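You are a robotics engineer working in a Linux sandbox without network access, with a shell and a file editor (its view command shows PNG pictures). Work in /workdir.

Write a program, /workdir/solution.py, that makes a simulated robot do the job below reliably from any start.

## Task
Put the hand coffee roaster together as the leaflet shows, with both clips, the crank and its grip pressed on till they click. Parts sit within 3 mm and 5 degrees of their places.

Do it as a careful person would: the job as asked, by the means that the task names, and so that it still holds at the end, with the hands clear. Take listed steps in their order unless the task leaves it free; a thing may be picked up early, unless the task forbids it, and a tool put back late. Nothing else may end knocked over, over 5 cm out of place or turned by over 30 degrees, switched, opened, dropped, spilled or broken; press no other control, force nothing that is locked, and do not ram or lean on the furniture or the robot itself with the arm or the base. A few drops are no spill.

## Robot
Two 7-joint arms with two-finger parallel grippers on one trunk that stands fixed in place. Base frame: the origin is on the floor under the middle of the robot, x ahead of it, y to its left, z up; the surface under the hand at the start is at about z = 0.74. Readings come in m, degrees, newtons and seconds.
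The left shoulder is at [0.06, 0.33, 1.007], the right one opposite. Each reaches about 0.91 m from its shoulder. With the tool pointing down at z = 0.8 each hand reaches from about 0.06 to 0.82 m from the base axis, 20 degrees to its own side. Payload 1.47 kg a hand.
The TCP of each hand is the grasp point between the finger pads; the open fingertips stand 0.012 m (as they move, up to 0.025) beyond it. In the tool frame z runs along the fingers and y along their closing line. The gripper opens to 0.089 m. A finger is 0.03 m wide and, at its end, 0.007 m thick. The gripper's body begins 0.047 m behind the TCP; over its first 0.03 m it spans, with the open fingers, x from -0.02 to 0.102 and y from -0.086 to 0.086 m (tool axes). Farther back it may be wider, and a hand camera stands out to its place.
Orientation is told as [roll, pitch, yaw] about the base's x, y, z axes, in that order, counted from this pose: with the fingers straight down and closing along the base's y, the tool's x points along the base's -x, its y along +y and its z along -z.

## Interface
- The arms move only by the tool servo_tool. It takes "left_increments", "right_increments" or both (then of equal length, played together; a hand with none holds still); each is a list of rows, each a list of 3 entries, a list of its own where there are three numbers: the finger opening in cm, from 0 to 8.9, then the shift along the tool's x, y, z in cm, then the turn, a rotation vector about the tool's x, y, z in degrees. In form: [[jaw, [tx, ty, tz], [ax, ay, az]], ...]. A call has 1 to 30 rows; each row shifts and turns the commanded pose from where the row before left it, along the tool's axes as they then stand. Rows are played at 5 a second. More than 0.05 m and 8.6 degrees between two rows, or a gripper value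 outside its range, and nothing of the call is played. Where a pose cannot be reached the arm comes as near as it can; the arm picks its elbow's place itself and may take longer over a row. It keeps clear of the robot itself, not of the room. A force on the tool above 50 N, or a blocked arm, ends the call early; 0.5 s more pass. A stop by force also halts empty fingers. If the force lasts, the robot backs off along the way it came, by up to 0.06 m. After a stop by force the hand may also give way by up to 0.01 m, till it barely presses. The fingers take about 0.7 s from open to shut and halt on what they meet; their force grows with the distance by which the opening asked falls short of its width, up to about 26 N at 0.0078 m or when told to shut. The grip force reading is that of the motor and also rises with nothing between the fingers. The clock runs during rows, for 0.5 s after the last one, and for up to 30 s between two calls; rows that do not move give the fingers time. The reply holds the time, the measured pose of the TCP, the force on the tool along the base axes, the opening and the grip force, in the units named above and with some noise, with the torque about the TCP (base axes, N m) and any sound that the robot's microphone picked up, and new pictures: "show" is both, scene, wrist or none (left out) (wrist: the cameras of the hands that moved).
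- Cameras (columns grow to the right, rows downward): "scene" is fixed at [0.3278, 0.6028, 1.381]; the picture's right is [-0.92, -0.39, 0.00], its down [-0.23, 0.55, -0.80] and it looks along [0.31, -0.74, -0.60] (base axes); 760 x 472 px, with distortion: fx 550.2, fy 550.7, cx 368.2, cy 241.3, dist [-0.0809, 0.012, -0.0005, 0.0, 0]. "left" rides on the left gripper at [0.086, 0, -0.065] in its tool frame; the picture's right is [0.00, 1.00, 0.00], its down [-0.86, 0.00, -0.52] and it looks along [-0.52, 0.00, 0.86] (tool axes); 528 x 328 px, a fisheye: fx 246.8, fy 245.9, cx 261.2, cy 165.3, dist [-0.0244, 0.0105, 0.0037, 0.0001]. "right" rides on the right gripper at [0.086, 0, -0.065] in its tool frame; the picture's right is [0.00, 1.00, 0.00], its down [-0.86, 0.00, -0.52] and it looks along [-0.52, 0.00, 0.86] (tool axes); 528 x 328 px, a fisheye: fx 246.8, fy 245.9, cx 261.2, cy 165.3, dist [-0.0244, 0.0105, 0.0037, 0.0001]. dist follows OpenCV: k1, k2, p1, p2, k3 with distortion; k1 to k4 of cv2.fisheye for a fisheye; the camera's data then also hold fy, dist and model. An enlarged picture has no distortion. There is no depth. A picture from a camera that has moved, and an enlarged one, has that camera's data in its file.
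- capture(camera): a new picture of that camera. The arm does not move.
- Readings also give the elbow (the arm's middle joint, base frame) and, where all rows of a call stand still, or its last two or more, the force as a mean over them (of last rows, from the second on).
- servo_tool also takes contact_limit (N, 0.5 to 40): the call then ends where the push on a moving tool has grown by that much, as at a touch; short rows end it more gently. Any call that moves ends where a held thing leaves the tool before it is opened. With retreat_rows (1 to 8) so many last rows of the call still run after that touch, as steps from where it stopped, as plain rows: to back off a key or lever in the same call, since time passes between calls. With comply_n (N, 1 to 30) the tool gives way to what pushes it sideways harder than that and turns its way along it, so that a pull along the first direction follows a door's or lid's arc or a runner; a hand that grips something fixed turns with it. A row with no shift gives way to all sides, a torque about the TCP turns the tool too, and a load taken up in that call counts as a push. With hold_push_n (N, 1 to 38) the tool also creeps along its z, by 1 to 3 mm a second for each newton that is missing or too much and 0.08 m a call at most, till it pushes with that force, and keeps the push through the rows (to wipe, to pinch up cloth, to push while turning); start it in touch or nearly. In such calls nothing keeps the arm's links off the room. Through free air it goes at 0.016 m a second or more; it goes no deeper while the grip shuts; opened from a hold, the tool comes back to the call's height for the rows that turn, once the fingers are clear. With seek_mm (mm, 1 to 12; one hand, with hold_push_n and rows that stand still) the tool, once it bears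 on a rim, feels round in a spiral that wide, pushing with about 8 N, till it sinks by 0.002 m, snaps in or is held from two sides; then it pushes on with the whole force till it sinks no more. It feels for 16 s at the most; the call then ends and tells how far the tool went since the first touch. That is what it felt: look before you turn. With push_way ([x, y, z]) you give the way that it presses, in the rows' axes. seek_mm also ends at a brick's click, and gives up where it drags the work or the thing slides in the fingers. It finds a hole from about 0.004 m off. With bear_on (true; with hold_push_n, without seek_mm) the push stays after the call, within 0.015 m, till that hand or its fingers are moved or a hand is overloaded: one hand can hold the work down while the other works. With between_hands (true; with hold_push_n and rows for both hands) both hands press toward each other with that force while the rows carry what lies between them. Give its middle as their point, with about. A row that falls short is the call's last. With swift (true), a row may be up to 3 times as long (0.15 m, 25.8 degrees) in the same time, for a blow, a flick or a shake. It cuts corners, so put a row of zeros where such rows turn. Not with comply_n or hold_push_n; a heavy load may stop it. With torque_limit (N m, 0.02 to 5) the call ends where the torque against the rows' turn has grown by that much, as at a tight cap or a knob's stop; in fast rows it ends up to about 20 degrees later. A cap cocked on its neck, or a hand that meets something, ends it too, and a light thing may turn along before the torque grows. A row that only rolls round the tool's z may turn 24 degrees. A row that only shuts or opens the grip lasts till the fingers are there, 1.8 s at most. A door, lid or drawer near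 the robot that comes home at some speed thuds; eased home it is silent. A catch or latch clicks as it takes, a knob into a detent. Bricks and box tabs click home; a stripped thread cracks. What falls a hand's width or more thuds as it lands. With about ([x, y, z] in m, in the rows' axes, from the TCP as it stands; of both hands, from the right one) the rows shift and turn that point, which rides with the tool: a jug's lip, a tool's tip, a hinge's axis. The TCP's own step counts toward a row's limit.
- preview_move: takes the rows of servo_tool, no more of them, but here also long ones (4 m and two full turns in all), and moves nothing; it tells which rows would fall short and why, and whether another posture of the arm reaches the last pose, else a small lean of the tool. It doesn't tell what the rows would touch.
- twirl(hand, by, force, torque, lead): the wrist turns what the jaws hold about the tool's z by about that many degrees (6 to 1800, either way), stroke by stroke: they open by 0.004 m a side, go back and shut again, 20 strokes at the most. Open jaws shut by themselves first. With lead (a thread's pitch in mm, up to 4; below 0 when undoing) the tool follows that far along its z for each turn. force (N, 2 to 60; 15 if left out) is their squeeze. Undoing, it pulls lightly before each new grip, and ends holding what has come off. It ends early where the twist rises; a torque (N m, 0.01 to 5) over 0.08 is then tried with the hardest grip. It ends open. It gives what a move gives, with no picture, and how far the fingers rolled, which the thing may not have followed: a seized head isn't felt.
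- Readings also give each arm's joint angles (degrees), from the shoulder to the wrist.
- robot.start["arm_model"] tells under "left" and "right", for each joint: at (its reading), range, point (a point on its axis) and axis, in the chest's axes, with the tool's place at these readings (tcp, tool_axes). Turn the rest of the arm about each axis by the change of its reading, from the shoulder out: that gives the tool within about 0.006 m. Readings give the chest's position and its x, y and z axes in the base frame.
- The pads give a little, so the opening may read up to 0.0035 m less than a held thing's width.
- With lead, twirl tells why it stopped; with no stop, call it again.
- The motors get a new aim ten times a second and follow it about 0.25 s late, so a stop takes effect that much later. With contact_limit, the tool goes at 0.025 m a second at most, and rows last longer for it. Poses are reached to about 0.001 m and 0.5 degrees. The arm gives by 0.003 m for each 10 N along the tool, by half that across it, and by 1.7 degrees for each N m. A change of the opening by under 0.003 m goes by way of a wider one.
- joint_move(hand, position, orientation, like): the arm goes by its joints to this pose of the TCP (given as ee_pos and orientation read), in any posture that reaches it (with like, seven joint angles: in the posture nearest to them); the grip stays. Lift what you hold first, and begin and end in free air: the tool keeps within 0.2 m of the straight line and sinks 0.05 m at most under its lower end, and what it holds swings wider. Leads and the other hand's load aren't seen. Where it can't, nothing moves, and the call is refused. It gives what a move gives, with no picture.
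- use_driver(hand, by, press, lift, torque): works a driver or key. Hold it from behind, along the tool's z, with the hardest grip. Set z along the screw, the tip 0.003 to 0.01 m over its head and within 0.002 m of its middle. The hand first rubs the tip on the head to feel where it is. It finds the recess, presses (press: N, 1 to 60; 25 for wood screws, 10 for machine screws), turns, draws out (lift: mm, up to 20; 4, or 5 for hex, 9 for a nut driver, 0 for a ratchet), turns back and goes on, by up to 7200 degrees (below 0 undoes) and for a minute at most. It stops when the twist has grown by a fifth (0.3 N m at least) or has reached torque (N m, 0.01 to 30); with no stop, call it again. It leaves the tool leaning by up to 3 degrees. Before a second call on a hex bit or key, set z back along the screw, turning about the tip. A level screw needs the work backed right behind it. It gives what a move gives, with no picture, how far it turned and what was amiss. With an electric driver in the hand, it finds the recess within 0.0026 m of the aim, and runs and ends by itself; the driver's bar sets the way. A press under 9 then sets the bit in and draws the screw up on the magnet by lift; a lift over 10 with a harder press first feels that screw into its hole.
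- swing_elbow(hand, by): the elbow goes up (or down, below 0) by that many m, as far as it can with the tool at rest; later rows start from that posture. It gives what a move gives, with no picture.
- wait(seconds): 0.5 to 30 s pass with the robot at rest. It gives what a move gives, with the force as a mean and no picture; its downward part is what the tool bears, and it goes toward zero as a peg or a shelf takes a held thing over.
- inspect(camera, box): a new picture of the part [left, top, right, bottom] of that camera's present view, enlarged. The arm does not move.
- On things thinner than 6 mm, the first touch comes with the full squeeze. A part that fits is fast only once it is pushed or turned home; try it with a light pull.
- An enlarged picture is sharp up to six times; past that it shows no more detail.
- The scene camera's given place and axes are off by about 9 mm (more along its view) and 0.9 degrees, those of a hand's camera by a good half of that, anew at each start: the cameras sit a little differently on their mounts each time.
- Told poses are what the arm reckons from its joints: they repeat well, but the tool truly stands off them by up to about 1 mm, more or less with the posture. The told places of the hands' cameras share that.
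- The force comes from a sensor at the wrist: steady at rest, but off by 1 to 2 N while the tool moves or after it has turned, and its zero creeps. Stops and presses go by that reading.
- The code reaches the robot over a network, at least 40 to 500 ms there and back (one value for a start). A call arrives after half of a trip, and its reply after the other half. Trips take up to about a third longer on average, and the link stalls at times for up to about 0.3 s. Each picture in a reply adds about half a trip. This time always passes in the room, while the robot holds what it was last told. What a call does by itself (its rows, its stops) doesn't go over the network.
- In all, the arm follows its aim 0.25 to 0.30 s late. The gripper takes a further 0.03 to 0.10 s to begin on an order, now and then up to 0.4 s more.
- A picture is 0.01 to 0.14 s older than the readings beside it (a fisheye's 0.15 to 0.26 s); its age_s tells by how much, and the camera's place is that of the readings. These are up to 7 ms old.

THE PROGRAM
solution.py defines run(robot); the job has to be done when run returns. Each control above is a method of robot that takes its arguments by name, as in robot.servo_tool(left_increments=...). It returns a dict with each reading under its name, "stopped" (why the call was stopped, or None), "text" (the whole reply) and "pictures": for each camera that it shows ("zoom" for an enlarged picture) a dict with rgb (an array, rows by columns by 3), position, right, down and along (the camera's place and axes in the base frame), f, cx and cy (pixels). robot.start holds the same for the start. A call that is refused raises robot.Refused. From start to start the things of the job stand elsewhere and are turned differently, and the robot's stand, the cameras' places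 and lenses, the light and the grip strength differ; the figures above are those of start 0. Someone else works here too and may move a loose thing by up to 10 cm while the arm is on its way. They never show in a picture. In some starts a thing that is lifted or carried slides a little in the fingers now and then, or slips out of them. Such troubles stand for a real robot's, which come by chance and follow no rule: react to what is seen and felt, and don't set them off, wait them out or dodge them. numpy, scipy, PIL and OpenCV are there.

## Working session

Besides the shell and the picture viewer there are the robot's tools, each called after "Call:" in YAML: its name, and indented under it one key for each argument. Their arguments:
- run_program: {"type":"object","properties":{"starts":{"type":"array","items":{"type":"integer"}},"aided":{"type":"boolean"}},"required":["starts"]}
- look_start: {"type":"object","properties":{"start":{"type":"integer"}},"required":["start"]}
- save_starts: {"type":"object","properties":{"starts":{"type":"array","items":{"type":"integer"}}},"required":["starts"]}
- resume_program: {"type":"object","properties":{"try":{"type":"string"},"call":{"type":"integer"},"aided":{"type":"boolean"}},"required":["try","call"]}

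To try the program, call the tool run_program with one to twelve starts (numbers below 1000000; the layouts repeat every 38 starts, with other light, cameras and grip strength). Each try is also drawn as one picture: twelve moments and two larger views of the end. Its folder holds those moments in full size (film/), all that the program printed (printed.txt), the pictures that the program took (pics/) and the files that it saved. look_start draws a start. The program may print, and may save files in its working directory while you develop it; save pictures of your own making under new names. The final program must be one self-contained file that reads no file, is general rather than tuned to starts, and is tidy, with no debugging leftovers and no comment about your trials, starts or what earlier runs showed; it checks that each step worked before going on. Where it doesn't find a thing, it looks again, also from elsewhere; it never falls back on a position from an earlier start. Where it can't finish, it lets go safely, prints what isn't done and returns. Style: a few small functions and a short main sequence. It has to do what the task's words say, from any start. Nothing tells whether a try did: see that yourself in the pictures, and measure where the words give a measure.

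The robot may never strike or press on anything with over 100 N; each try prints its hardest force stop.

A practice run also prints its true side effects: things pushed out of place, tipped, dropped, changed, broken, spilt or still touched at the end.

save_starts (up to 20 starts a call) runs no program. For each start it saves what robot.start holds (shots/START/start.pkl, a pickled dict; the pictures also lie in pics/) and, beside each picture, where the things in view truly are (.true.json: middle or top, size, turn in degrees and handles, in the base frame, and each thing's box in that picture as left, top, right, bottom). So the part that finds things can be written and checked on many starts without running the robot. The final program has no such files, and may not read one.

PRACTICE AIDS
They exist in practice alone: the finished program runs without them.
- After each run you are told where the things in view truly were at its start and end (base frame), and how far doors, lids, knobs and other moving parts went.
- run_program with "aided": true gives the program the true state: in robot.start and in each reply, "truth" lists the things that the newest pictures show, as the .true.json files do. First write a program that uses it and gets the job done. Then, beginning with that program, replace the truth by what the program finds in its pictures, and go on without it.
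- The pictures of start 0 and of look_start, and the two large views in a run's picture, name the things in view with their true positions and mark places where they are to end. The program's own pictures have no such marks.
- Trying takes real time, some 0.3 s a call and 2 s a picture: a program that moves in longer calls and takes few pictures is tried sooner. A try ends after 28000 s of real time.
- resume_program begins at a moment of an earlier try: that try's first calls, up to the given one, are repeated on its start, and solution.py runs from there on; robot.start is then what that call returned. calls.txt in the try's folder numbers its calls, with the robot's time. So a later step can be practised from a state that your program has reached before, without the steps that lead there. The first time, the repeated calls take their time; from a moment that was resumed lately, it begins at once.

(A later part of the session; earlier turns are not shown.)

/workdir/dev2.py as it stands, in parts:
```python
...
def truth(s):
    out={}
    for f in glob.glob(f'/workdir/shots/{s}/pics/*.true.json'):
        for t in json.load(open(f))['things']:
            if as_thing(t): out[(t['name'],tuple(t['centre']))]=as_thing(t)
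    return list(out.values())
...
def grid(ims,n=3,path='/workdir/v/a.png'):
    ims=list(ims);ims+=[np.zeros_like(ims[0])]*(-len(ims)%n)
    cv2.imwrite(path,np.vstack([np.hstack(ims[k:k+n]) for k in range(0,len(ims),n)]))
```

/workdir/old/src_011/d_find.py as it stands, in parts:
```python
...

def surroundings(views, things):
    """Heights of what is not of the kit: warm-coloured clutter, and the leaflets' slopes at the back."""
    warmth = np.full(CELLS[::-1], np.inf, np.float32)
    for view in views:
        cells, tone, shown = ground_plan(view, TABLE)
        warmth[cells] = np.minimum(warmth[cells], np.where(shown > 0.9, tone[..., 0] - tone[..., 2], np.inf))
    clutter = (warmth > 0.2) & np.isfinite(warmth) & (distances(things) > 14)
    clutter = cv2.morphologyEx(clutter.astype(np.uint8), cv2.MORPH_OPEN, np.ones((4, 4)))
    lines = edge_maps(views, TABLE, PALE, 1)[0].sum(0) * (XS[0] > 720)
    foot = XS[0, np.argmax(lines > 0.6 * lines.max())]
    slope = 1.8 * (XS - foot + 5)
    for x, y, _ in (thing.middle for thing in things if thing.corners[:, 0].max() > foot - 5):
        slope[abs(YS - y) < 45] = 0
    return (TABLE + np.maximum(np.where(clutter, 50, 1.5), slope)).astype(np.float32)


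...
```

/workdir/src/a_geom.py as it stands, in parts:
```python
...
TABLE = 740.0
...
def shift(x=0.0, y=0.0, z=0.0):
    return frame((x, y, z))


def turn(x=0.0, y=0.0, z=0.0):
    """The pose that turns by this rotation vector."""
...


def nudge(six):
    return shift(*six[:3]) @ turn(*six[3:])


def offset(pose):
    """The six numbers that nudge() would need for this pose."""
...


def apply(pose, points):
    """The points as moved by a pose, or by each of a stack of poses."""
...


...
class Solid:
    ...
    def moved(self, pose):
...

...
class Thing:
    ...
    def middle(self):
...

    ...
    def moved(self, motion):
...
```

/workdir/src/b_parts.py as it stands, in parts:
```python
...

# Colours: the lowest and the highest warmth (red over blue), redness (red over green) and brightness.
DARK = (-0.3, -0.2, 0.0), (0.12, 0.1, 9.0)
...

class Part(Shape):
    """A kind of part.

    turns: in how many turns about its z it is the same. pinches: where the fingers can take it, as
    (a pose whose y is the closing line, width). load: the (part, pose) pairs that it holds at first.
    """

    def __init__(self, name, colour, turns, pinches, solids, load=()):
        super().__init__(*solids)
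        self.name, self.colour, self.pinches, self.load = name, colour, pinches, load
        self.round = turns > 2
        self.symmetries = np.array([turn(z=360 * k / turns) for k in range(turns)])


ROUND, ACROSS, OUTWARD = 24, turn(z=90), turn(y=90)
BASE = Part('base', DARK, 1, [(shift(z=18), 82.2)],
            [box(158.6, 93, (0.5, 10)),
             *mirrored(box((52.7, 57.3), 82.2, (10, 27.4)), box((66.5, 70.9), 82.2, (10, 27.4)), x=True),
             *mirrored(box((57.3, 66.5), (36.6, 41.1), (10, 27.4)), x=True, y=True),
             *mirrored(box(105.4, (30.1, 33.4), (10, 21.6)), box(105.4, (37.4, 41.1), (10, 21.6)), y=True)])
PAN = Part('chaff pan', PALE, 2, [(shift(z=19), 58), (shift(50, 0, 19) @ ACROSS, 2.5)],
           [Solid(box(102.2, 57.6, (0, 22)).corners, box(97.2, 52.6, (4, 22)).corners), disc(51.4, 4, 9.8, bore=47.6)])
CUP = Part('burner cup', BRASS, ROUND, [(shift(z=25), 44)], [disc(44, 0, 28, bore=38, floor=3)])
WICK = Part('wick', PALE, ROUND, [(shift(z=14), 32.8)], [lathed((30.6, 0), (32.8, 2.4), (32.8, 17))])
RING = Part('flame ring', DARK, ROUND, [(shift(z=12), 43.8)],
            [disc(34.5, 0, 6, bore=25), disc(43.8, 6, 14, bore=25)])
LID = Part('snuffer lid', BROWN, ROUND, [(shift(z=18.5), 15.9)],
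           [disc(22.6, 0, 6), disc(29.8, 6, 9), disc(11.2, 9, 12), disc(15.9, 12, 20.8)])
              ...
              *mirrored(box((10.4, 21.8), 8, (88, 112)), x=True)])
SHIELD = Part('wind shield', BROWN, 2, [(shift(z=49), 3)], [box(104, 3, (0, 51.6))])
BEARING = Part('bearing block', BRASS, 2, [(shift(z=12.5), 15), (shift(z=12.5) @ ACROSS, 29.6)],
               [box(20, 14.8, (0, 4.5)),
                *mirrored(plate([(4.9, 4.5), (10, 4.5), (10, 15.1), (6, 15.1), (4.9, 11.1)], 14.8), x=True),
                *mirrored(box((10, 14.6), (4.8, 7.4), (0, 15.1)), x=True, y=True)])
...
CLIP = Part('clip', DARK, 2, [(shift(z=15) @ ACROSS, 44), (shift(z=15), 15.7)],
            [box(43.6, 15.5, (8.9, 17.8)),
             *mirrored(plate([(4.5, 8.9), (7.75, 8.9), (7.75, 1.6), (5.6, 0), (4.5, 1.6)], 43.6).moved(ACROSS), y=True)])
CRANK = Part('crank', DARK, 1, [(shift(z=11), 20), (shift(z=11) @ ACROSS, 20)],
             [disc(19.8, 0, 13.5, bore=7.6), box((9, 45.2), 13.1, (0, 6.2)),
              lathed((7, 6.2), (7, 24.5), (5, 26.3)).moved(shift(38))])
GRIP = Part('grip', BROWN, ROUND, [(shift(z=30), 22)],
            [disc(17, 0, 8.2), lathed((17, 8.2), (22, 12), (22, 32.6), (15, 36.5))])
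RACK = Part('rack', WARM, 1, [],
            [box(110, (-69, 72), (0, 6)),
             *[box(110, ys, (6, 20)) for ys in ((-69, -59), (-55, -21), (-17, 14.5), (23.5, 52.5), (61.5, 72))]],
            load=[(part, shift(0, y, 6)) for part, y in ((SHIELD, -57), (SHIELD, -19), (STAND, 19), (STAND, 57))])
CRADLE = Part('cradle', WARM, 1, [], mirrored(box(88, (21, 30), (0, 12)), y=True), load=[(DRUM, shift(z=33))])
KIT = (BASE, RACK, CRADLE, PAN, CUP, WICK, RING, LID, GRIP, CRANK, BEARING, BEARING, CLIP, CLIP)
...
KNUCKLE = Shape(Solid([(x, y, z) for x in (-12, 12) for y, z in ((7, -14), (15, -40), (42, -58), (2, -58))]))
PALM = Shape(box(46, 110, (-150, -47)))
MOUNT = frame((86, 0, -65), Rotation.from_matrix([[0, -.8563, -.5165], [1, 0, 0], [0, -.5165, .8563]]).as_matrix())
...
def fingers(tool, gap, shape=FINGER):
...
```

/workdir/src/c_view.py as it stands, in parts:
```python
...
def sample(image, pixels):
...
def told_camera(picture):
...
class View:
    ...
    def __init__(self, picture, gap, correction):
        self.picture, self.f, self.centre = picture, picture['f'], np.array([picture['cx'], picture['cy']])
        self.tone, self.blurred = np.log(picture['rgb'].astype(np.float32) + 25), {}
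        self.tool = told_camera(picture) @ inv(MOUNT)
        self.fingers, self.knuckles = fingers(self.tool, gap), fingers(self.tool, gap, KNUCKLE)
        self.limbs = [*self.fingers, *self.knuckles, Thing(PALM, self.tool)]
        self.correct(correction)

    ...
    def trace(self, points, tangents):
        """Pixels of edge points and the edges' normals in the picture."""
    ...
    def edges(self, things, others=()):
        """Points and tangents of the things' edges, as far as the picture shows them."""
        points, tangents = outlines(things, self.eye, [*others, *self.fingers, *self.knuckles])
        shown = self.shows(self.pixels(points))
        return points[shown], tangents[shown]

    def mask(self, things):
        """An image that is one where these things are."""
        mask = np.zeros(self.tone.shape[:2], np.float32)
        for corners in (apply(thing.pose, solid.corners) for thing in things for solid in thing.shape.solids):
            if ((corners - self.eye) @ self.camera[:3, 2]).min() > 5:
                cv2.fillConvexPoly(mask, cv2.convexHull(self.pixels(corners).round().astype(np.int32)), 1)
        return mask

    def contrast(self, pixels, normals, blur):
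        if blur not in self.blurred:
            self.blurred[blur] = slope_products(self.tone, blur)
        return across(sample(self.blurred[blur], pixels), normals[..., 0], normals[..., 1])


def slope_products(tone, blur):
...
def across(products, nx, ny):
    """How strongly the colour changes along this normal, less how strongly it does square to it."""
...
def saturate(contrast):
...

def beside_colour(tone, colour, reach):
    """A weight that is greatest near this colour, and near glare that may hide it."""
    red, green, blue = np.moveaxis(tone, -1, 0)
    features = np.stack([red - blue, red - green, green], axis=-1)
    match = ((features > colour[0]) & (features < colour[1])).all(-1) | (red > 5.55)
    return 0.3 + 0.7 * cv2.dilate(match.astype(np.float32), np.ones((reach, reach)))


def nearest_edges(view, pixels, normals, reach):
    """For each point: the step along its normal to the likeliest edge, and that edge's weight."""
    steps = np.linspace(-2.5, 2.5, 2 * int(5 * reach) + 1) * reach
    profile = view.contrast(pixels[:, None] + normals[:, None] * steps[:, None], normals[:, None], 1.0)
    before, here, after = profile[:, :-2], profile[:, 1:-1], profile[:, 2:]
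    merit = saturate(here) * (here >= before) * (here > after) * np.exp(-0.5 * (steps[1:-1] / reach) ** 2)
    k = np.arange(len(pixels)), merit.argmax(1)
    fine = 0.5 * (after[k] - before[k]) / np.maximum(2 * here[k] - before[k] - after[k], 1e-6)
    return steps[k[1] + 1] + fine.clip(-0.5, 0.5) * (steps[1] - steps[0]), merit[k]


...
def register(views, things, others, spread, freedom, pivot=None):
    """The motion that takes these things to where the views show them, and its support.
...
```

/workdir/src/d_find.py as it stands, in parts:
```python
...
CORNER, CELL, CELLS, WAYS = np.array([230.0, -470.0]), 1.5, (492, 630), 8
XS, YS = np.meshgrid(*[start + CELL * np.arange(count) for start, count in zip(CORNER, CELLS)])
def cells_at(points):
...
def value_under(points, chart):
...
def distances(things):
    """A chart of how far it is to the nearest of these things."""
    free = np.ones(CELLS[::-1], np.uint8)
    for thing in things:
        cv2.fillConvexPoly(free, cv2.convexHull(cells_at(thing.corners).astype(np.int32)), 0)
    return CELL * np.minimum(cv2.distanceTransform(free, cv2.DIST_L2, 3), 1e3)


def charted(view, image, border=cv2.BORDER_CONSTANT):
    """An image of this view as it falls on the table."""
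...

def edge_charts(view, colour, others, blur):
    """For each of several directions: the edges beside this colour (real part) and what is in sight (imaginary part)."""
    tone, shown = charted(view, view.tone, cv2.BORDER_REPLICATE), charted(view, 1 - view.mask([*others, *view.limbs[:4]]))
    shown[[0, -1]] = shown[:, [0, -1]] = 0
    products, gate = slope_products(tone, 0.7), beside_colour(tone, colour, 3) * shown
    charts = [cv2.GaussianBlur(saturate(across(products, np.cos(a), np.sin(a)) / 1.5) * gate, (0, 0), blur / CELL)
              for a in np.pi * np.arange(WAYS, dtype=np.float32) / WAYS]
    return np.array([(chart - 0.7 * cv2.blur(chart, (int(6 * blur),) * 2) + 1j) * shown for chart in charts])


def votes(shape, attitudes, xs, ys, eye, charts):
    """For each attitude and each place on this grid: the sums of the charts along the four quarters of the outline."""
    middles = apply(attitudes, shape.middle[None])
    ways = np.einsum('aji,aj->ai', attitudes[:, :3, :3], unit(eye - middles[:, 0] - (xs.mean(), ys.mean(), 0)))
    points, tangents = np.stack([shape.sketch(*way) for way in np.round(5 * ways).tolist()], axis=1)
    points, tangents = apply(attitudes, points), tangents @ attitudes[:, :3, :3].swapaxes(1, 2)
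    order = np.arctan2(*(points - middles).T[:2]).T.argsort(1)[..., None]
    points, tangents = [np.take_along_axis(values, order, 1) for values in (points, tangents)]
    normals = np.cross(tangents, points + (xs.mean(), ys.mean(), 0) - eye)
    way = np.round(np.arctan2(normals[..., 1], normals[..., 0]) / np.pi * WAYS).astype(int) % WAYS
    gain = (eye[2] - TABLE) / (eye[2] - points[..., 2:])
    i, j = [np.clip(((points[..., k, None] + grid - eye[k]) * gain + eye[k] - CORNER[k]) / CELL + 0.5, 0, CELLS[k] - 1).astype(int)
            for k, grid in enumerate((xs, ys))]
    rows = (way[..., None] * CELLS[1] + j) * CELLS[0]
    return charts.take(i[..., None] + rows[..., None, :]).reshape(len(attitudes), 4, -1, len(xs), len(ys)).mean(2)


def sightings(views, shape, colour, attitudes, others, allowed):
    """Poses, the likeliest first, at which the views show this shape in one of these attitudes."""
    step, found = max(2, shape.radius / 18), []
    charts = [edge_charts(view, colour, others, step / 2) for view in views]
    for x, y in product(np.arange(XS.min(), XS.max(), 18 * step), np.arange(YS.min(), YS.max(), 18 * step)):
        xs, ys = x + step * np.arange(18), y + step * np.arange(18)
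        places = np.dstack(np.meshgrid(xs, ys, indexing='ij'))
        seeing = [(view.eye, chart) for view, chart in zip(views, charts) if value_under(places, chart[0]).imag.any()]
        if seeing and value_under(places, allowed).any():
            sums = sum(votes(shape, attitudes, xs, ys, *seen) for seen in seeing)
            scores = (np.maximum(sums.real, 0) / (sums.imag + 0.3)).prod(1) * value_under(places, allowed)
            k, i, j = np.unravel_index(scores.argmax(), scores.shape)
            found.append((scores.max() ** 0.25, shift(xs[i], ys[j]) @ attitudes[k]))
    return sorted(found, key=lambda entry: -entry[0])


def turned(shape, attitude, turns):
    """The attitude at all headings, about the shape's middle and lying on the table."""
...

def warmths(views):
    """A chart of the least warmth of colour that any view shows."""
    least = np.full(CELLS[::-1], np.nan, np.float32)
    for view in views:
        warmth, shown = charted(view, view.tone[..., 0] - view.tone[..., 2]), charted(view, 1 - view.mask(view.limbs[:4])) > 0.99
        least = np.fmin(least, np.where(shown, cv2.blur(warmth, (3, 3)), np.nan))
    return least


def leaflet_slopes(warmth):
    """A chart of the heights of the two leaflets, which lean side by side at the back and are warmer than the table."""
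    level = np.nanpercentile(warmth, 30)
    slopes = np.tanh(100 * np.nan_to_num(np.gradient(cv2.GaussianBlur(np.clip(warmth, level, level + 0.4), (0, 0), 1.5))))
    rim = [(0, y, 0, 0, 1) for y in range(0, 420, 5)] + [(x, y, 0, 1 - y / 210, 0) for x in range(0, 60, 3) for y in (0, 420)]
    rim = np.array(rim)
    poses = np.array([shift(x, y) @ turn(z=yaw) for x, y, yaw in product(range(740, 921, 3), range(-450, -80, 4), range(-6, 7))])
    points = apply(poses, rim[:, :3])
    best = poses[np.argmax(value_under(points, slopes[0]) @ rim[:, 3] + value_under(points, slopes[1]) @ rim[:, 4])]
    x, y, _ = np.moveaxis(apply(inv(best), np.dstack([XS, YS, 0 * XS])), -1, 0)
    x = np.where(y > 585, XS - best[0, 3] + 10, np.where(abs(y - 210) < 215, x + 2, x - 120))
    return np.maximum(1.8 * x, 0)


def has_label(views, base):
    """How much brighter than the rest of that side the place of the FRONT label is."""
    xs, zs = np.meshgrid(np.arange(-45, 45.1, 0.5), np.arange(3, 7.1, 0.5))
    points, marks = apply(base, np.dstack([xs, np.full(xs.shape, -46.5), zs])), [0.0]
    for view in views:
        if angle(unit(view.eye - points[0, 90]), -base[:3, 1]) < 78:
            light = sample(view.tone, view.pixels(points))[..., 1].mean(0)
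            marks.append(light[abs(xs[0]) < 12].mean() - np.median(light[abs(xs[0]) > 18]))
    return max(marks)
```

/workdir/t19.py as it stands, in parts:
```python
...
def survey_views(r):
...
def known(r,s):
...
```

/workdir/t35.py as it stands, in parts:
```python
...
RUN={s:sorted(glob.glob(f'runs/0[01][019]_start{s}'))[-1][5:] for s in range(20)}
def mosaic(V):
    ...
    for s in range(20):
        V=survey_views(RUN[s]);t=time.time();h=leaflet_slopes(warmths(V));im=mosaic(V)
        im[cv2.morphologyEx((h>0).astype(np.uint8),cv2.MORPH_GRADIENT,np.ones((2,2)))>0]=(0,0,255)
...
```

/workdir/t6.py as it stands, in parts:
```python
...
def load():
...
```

```bash
cd /workdir && cp -r src old/src_pre12 && python3 - <<'E'
import re
s=open('src/b_parts.py').read()
a=s.index("# Colours:");b=s.index("class Part(Shape)")
s=s[:a]+"""# Colours: by how much, at least and at most, a part is warmer (red over blue) than the table around it.
ANY, NEUTRAL, WARM = (-9, 9), (0.06, 0.35), (0.25, 9)


"""+s[b:]
for name,c in (('base','ANY'),('chaff pan','ANY'),('burner cup','WARM'),('wick','NEUTRAL'),('flame ring','NEUTRAL'),('snuffer lid','WARM'),('stand','WARM'),('wind shield','WARM'),('bearing block','WARM'),('drum','ANY'),('clip','NEUTRAL'),('crank','NEUTRAL'),('grip','WARM'),('rack','WARM'),('cradle','ANY')):
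    s=re.sub(rf"Part\('{name}', \w+,",f"Part('{name}', {c},",s)
open('src/b_parts.py','w').write(s)

s=open('src/c_view.py').read()
a=s.index("def beside_colour");b=s.index("def nearest_edges")
s=s[:a]+s[b:]
s=s.replace("""        self.tool = told_camera(picture) @ inv(MOUNT)
        self.fingers, self.knuckles = fingers(self.tool, gap), fingers(self.tool, gap, KNUCKLE)
        self.limbs = [*self.fingers, *self.knuckles, Thing(PALM, self.tool)]
""","""        self.warmth, self.tool = self.tone[..., 0] - self.tone[..., 2], told_camera(picture) @ inv(MOUNT)
        self.fingers = [*fingers(self.tool, gap), *fingers(self.tool, gap, KNUCKLE)]
""")
s=s.replace("[*others, *self.fingers, *self.knuckles]","[*others, *self.fingers]")
s=s.replace("""        mask = np.zeros(self.tone.shape[:2], np.float32)""","""        mask = np.zeros(self.warmth.shape, np.uint8)""")
s=s.replace("""    def contrast(self, pixels, normals, blur):
        if blur not in self.blurred:
            self.blurred[blur] = slope_products(self.tone, blur)
        return across(sample(self.blurred[blur], pixels), normals[..., 0], normals[..., 1])
""","""    def slopes(self, blur):
        if blur not in self.blurred:
            self.blurred[blur] = slope_products(self.tone, blur)
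        return self.blurred[blur]

    def contrast(self, pixels, normals, blur):
        return across(sample(self.slopes(blur), pixels), normals[..., 0], normals[..., 1])
""")
s+='''

def distance_to(mask):
    return cv2.distanceTransform(1 - mask, cv2.DIST_L2, 3)


def likeness(view, thing, others):
    """How well the view bears out the thing, by its outline, by the lack of other edges and by its colour; and a weight."""
    pixels, normals = view.trace(*view.edges([thing], others))
    body, drawn, scale = view.mask([thing]), np.zeros(view.warmth.shape, np.uint8), view.scale(thing.middle)
    clear = view.mask([*others, *view.fingers]) == 0
    outside, inside = distance_to(body) / scale, distance_to(1 - body) / scale
    own, around = view.warmth[clear & (inside > 1)], view.warmth[clear & (outside > 2) & (outside < 8)]
    if min(len(pixels), len(own), len(around)) < 30:
        return 0.0, 0
    drawn[tuple(pixels.round().astype(int).T[::-1])] = 1
    power = view.slopes(1.0)[..., ::2].sum(-1) * (clear & (outside < 5) & (inside < 4))
    explained = power[distance_to(drawn) < max(2.5, scale)].sum() / power.sum()
    (low, high), warmer = thing.shape.colour, np.median(own) - np.median(around)
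    colour = np.interp(warmer, (low - 0.6 * abs(low), low, high, high + 0.1), (0, 1, 1, 0))
    return nearest_edges(view, pixels, normals, 1.2)[1].mean() * explained * colour, len(pixels)
'''
open('src/c_view.py','w').write(s)

s=open('src/d_find.py').read()
s=s.replace("""    free = np.ones(CELLS[::-1], np.uint8)
    for thing in things:
        cv2.fillConvexPoly(free, cv2.convexHull(cells_at(thing.corners).astype(np.int32)), 0)
    return CELL * np.minimum(cv2.distanceTransform(free, cv2.DIST_L2, 3), 1e3)
""","""    taken = np.zeros(CELLS[::-1], np.uint8)
    for thing in things:
        cv2.fillConvexPoly(taken, cv2.convexHull(cells_at(thing.corners).astype(np.int32)), 1)
    return CELL * np.minimum(distance_to(taken), 1e3)
""")
a=s.index("def edge_charts");b=s.index("def votes")
s=s[:a]+'''def edge_charts(view, colour, others, blur):
    """For each of several directions: the edges beside this colour (real part) and what is in sight (imaginary part)."""
    tone, shown = charted(view, view.tone, cv2.BORDER_REPLICATE), charted(view, 1 - view.mask([*others, *view.fingers]))
    shown[[0, -1]] = shown[:, [0, -1]] = 0
    warmth = cv2.blur(tone[..., 0] - tone[..., 2], (2, 2))
    warmer = warmth - cv2.medianBlur(np.clip(100 * warmth + 100, 0, 255).astype(np.uint8), 51) / 100 + 1
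    gate = shown * (0.3 + 0.7 * cv2.dilate(cv2.inRange(warmer, *colour), np.ones((3, 3))) / np.float32(255))
    products = slope_products(tone, 0.7)
    charts = [cv2.GaussianBlur(saturate(across(products, np.cos(a), np.sin(a)) / 1.5) * gate, (0, 0), blur / CELL)
              for a in np.pi * np.arange(WAYS, dtype=np.float32) / WAYS]
    return np.array([(chart - 0.7 * cv2.blur(chart, (int(6 * blur),) * 2) + 1j) * shown for chart in charts])


'''+s[b:]
s=s.replace("def sightings(views, shape, colour, attitudes, others, allowed):","def sightings(views, shape, attitudes, others, allowed):").replace("edge_charts(view, colour, others, step / 2)","edge_charts(view, shape.colour, others, step / 2)")
s=s.replace("""found.append((scores.max() ** 0.25, shift(xs[i], ys[j]) @ attitudes[k]))
    return sorted(found, key=lambda entry: -entry[0])
""","""found.append((scores.max(), shift(xs[i], ys[j]) @ attitudes[k]))
    return [pose for _, pose in sorted(found, key=lambda entry: -entry[0])]


def appraise(views, thing, others, reach=3):
    \"\"\"How well the views bear out the thing within reach of its pose, and the pose that fits them best.\"\"\"
    twist = 0 if thing.shape.round and abs(thing.pose[2, 2]) > 0.99 else 150 / thing.shape.radius
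    thing = thing.moved(register(views, [thing], others, (reach, reach, 0, 0, 0, twist), (2, 2, 0.3, 0, 0, twist / 2))[0])
    fits = [register([view], [thing], others, (2, 2, 0, 0, 0, 0), (1.5, 1.5, 0, 0, 0, twist / 4)) for view in views]
    scores, weights = np.array([likeness(view, thing.moved(motion), others) if support else (0, 0)
                                for view, (motion, support) in zip(views, fits)]).T
    return scores @ weights / (weights.sum() + 0.15 * weights.max() + 1), thing.pose
""")
a=s.index("def warmths");b=s.index("def leaflet_slopes")
s=s[:a]+'''def warmths(views, things):
    """A chart of the least warmth of colour that any view shows past these things."""
    charts = [np.where(charted(view, 1 - cv2.dilate(view.mask([*things, *view.fingers]), np.ones((9, 9)))),
                       cv2.blur(charted(view, view.warmth, cv2.BORDER_REPLICATE), (3, 3)), np.nan) for view in views]
    return np.fmin.reduce(charts)


'''+s[b:]
s=s.replace("def has_label",'''def surroundings(views, things):
    """A chart of the heights of what is not of the kit: the leaflets, and clutter of a warm colour."""
    warmth = warmths(views, things)
    clutter = cv2.morphologyEx(((warmth > 0.2) & (distances(things) > 14)).astype(np.uint8), cv2.MORPH_OPEN, np.ones((4, 4)))
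    return (TABLE + np.maximum(np.where(clutter, 50, 1.5), leaflet_slopes(warmths(views, [])))).astype(np.float32)


def has_label''')
open('src/d_find.py','w').write(s)

s=open('src/b_parts.py').read()
s=s.replace("""        self.symmetries = np.array([turn(z=360 * k / turns) for k in range(turns)])
""","""        self.symmetries = np.array([turn(z=360 * k / turns) for k in range(turns)])

    @lru_cache
    def laden(self, *load):
        \"\"\"This part and the (part, place) pairs that it holds, as one part; places as the six numbers of nudge().\"\"\"
        solids = [solid.moved(nudge(place)) for part, place in load for solid in part.solids]
        return Part(self.name, self.colour, 1, [], [*self.solids, *solids]) if load else self
""")
open('src/b_parts.py','w').write(s)
E
cat > t42.py <<'E'
from t35 import *
def whole(P): return P.laden(*[(h,tuple(offset(p))) for h,p in P.load])
if __name__=='__main__':
  rows=[]
  for s in map(int,sys.argv[2:]):
    r=RUN[s];V=survey_views(r);T=known(r,s)
    slopes=leaflet_slopes(warmths(V,[]));oth=[];out=[]
    for P in (BASE,RACK,CRADLE,PAN,CUP,LID,WICK,GRIP,BEARING,RING,CRANK,CLIP):
        true=[t for t in T if t.shape is P];W=whole(P)
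        allowed=(distances(oth)>6)&(slopes==0)&(abs(YS)<420)&(XS>270)
        S=sightings(V,W,turned(W,np.eye(4),len(P.symmetries)),oth,allowed)
        S=S[:2 if P.radius>50 else 10]
        if P.load: S+=[g@shift(*W.middle)@turn(z=180)@shift(*-W.middle) for g in S[:1]]
        C=[]
        for k,g in enumerate(S):
            sc,pose=appraise(V,Thing(W,g),oth);mid=Thing(P,pose).middle
            C.append(dict(s=s,part=P.name,k=k,sc=sc,pose=pose,ok=min([norm(mid-u.middle) for u in true] or [99])<9))
        rows+=C;C.sort(key=lambda c:-c['sc']);keep=[]
        for c in C:
            if all(norm(c['pose'][:2,3]-d['pose'][:2,3])>18 for d in keep) or P.load: keep.append(c)
        n=KIT.count(P)
        oth+=[Thing(W,c['pose']) for c in keep[:n]]
        out.append(P.name[:5]+' '+','.join(('' if c['ok'] else 'x')+'%d'%(100*c['sc'])+('#%d'%c['k'] if c['ok'] and c['k']>3 else '') for c in keep[:n+1]))
    print(s,'|'.join(out),flush=True)
    pickle.dump(rows,open(sys.argv[1],'wb'))
E
export OMP_NUM_THREADS=1 OPENBLAS_NUM_THREADS=1; pkill -f t38.py; time (python3 t42.py g1.pkl 0 1 2 3 4 5 > o1.txt 2>&1 &  python3 t42.py g2.pkl 10 11 12 13 14 15 > o2.txt 2>&1; wait); cat o1.txt o2.txt
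```

```text
0 base 52|rack 50,28|cradl 32,x22|chaff 53|burne 66,x21|snuff 60,x32|wick 70,x30|grip 55,x31|beari 47,45,x24|flame 36,x18|crank 47,x18|clip 50#6,50,x32
1 base 55,x33|rack 54,x34|cradl 29,x18|chaff 44,x25|burne 58,x14|snuff 61,x41|wick 64,x39|grip 56,x37|beari 41,41,x28|flame 39,x17|crank 48,x34|clip 33,x27,x26
2 base 58,x33|rack 49,23|cradl 29,29|chaff 40,x19|burne 53,x13|snuff 66#7,x38|wick 48,x32|grip x47,x33|beari 44,41,x28|flame 36,x14|crank 45,x22|clip 47,x32,x14
3 base 54|rack 51,50|cradl 36,x21|chaff 38,x5|burne 61,x24|snuff 59,x38|wick 79,x30|grip 37,x30|beari 47,41,x25|flame 37,x15|crank 39,x19|clip 49#9,39#4,x35
4 base 46,x14|rack 47,x29|cradl 45,x25|chaff 36,x13|burne 55,x20|snuff 67,x33|wick 70,x24|grip 59#5,x35|beari 49,45,x27|flame 23,x15|crank 48,x16|clip 43,x29,x24
5 base 51,x24|rack 49,27|cradl 37,x21|chaff 37,x14|burne 59,x19|snuff 64,x35|wick 73,x35|grip 62,x26|beari 49,48,x24|flame 41,x18|crank 70,x14|clip 42,37,x27
10 base 52,x14|rack 52,x26|cradl 41,x22|chaff 46,x15|burne 63,x22|snuff 60,x37|wick 68,x38|grip 49,x38|beari 49,39,x28|flame 37#6,x16|crank 59,x27|clip 48,32,x30
11 base 50,x13|rack 48,x29|cradl 33,29|chaff 33,x17|burne 58,x21|snuff 48,x34|wick 75,x32|grip 53,x33|beari 50,45,x22|flame 36,x13|crank 50,x20|clip 47#6,x24,x24
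12 base 54|rack 52,26|cradl 35,x21|chaff 46|burne 62,x21|snuff 53,x34|wick 67#4,x31|grip 40,x35|beari 49,43,x27|flame 39,x21|crank 48,x31|clip 51#9,x41,x38
13 base 57,x15|rack 48,22|cradl 36,x18|chaff 48,x24|burne 59,x19|snuff 62,x33|wick 75#9,x32|grip 63,x31|beari 44,40,x17|flame 39,x16|crank 47#8,x20|clip 46,x32,x13
14 base 50|rack 50,50|cradl 35,x22|chaff 37,x17|burne 58,x22|snuff 64,x33|wick 59#5,x31|grip 46,x33|beari 44,42,x27|flame 38,x19|crank 53,x24|clip 46,32#6,x29
15 base 46,x20|rack 45,x27|cradl 44,26|chaff 42|burne 57,x18|snuff 52,x27|wick 64,x27|grip 52#5,x31|beari 55,41,x20|flame 32,x2|crank 51,x20|clip 40#7,40,x32
real	7m26.465s
user	13m56.126s
sys	0m30.979s
```

```bash
cd /workdir && export OMP_NUM_THREADS=1 OPENBLAS_NUM_THREADS=1 && cat > t43.py <<'E'
from t35 import *
R=[r for f in ('g1.pkl','g2.pkl') for r in pickle.load(open(f,'rb'))]
ims=[]
for s in (2,12,13):
    V=survey_views(RUN[s]);im=mosaic(V)
    for r in R:
        if r['s']==s and r['part'] in ('clip','wick','snuffer lid','crank'):
            c=cells_at(r['pose'][:3,3]);col={'clip':(0,0,255),'wick':(0,255,0),'snuffer lid':(255,0,0),'crank':(0,255,255)}[r['part']]
            cv2.circle(im,tuple(map(int,c)),12,col,2 if r['ok'] else 1);cv2.putText(im,str(r['k']),(int(c[0])+12,int(c[1])),0,.45,col)
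    ims.append(im)
grid(ims,3)
E
python3 t43.py
```

```text
Traceback (most recent call last):
  File "/workdir/t43.py", line 5, in <module>
    V=survey_views(RUN[s]);im=mosaic(V)
                              ~~~~~~^^^
  File "/workdir/t35.py", line 6, in mosaic
    tone,shown=charted(v,v.tone),charted(v,1-v.mask(v.limbs[:4]));d=np.hypot(XS-v.eye[0],YS-v.eye[1]);k=(shown>.99)*np.exp(-d/15)
                                                    ^^^^^^^
AttributeError: 'View' object has no attribute 'limbs'
```

View /workdir/v/a.png

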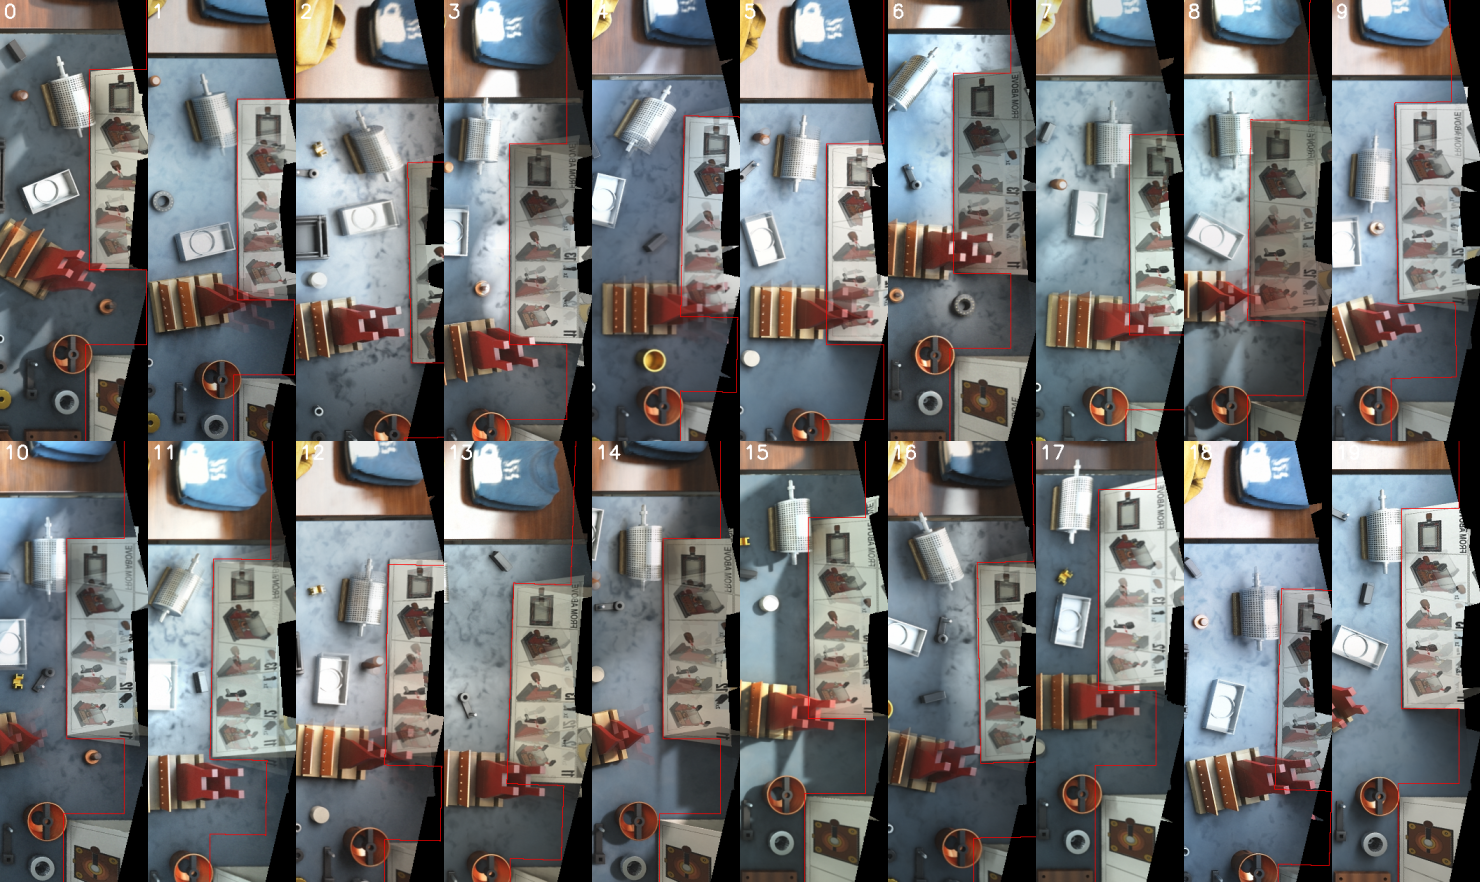

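```bash
cd /workdir && export OMP_NUM_THREADS=1 OPENBLAS_NUM_THREADS=1 && sed -i 's/v.limbs\[:4\]/v.fingers/; s/warmths(V)/warmths(V,[])/' t35.py && python3 t43.py && echo ok
```

```text
ok
```

View /workdir/v/a.png

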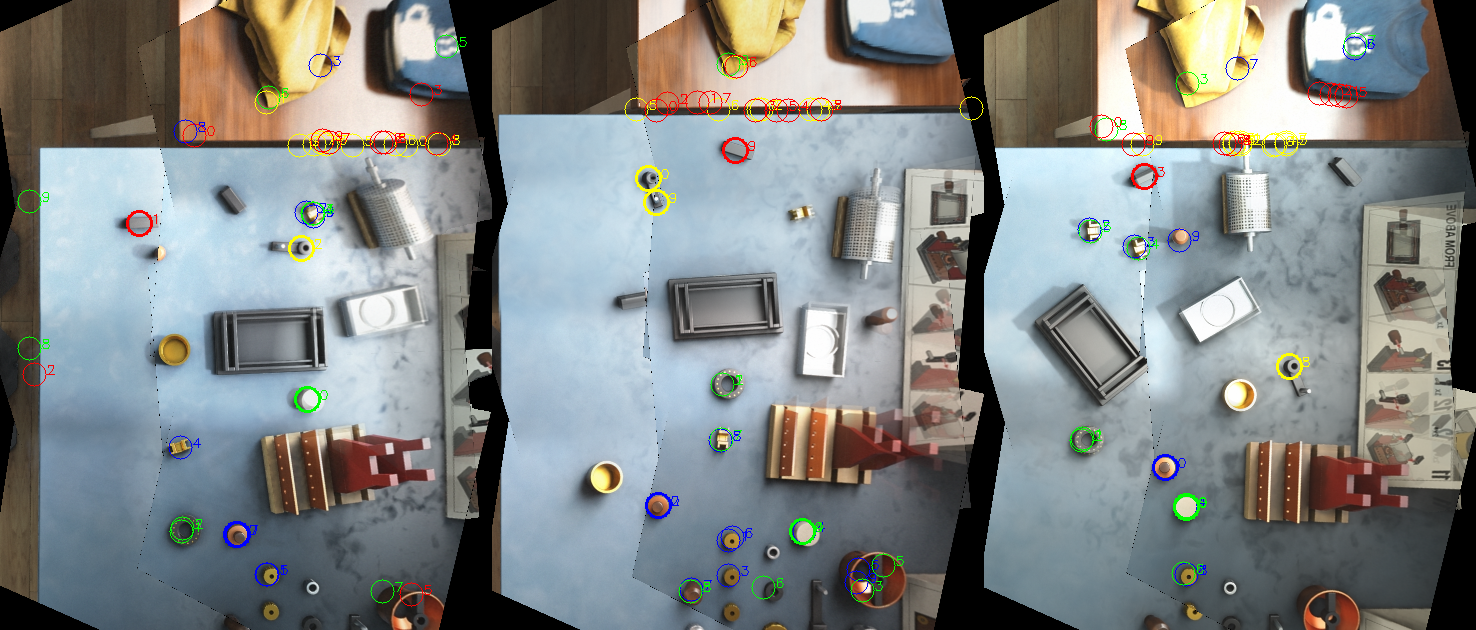

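```bash
cd /workdir && export OMP_NUM_THREADS=1 OPENBLAS_NUM_THREADS=1 && python3 - <<'E'
s=open('src/d_find.py').read()
a=s.index("def surroundings");b=s.index("def has_label")
s=s[:a]+'''def opened(mask, size):
    return cv2.morphologyEx(mask.astype(np.uint8), cv2.MORPH_OPEN, np.ones((size, size)))


def surroundings(views, things):
    """Charts of the heights of what is not of the kit (leaflets, warm-coloured clutter) and of the open table top."""
    warmth = warmths(views, [])
    slopes, table = leaflet_slopes(warmth), np.zeros(warmth.shape, np.uint8)
    patches = cv2.findContours(opened(warmth < np.nanpercentile(warmth, 30) + 0.2, 9), cv2.RETR_EXTERNAL, cv2.CHAIN_APPROX_SIMPLE)[0]
    cv2.fillConvexPoly(table, cv2.convexHull(max(patches, key=cv2.contourArea)), 1)
    clutter = opened((warmths(views, things) > 0.2) & (distances(things) > 14), 4) * table
    return (TABLE + np.maximum(np.where(clutter, 50, 1.5), slopes)).astype(np.float32), (distance_to(1 - table) > 8) & (slopes == 0)


'''+s[b:]
s=s.replace("""    return [pose for _, pose in sorted(found, key=lambda entry: -entry[0])]
""","""    poses = np.array([pose for _, pose in sorted(found, key=lambda entry: -entry[0])]).reshape(-1, 4, 4)
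    middles = apply(poses, shape.middle[None])[:, 0]
    return list(poses[~np.tril(cdist(middles, middles) < 3 * step, -1).any(1)])
""")
open('src/d_find.py','w').write(s)
E
cat > t44.py <<'E'
from t35 import *
ims=[]
for s in range(20):
    V=survey_views(RUN[s]);im=mosaic(V);g,t=surroundings(V,[])
    im[cv2.morphologyEx(t.astype(np.uint8),cv2.MORPH_GRADIENT,np.ones((3,3)))>0]=(0,0,255)
    T=truth(s);print(s,[x.shape.name for x in T if not value_under(x.middle,t)],end=' ')
    cv2.putText(im,str(s),(5,40),0,1.3,(255,255,255),2);ims.append(cv2.resize(im,None,fx=.42,fy=.42,interpolation=cv2.INTER_AREA))
grid(ims,7)
E
timeout 250 python3 t44.py
```

```text
0 [] 1 [] 2 [] 3 [] 4 [] 5 [] 6 [] 7 [] 8 [] 9 [] 10 [] 11 [] 12 [] 13 [] 14 [] 15 [] 16 [] 17 [] 18 [] 19 [] 
```

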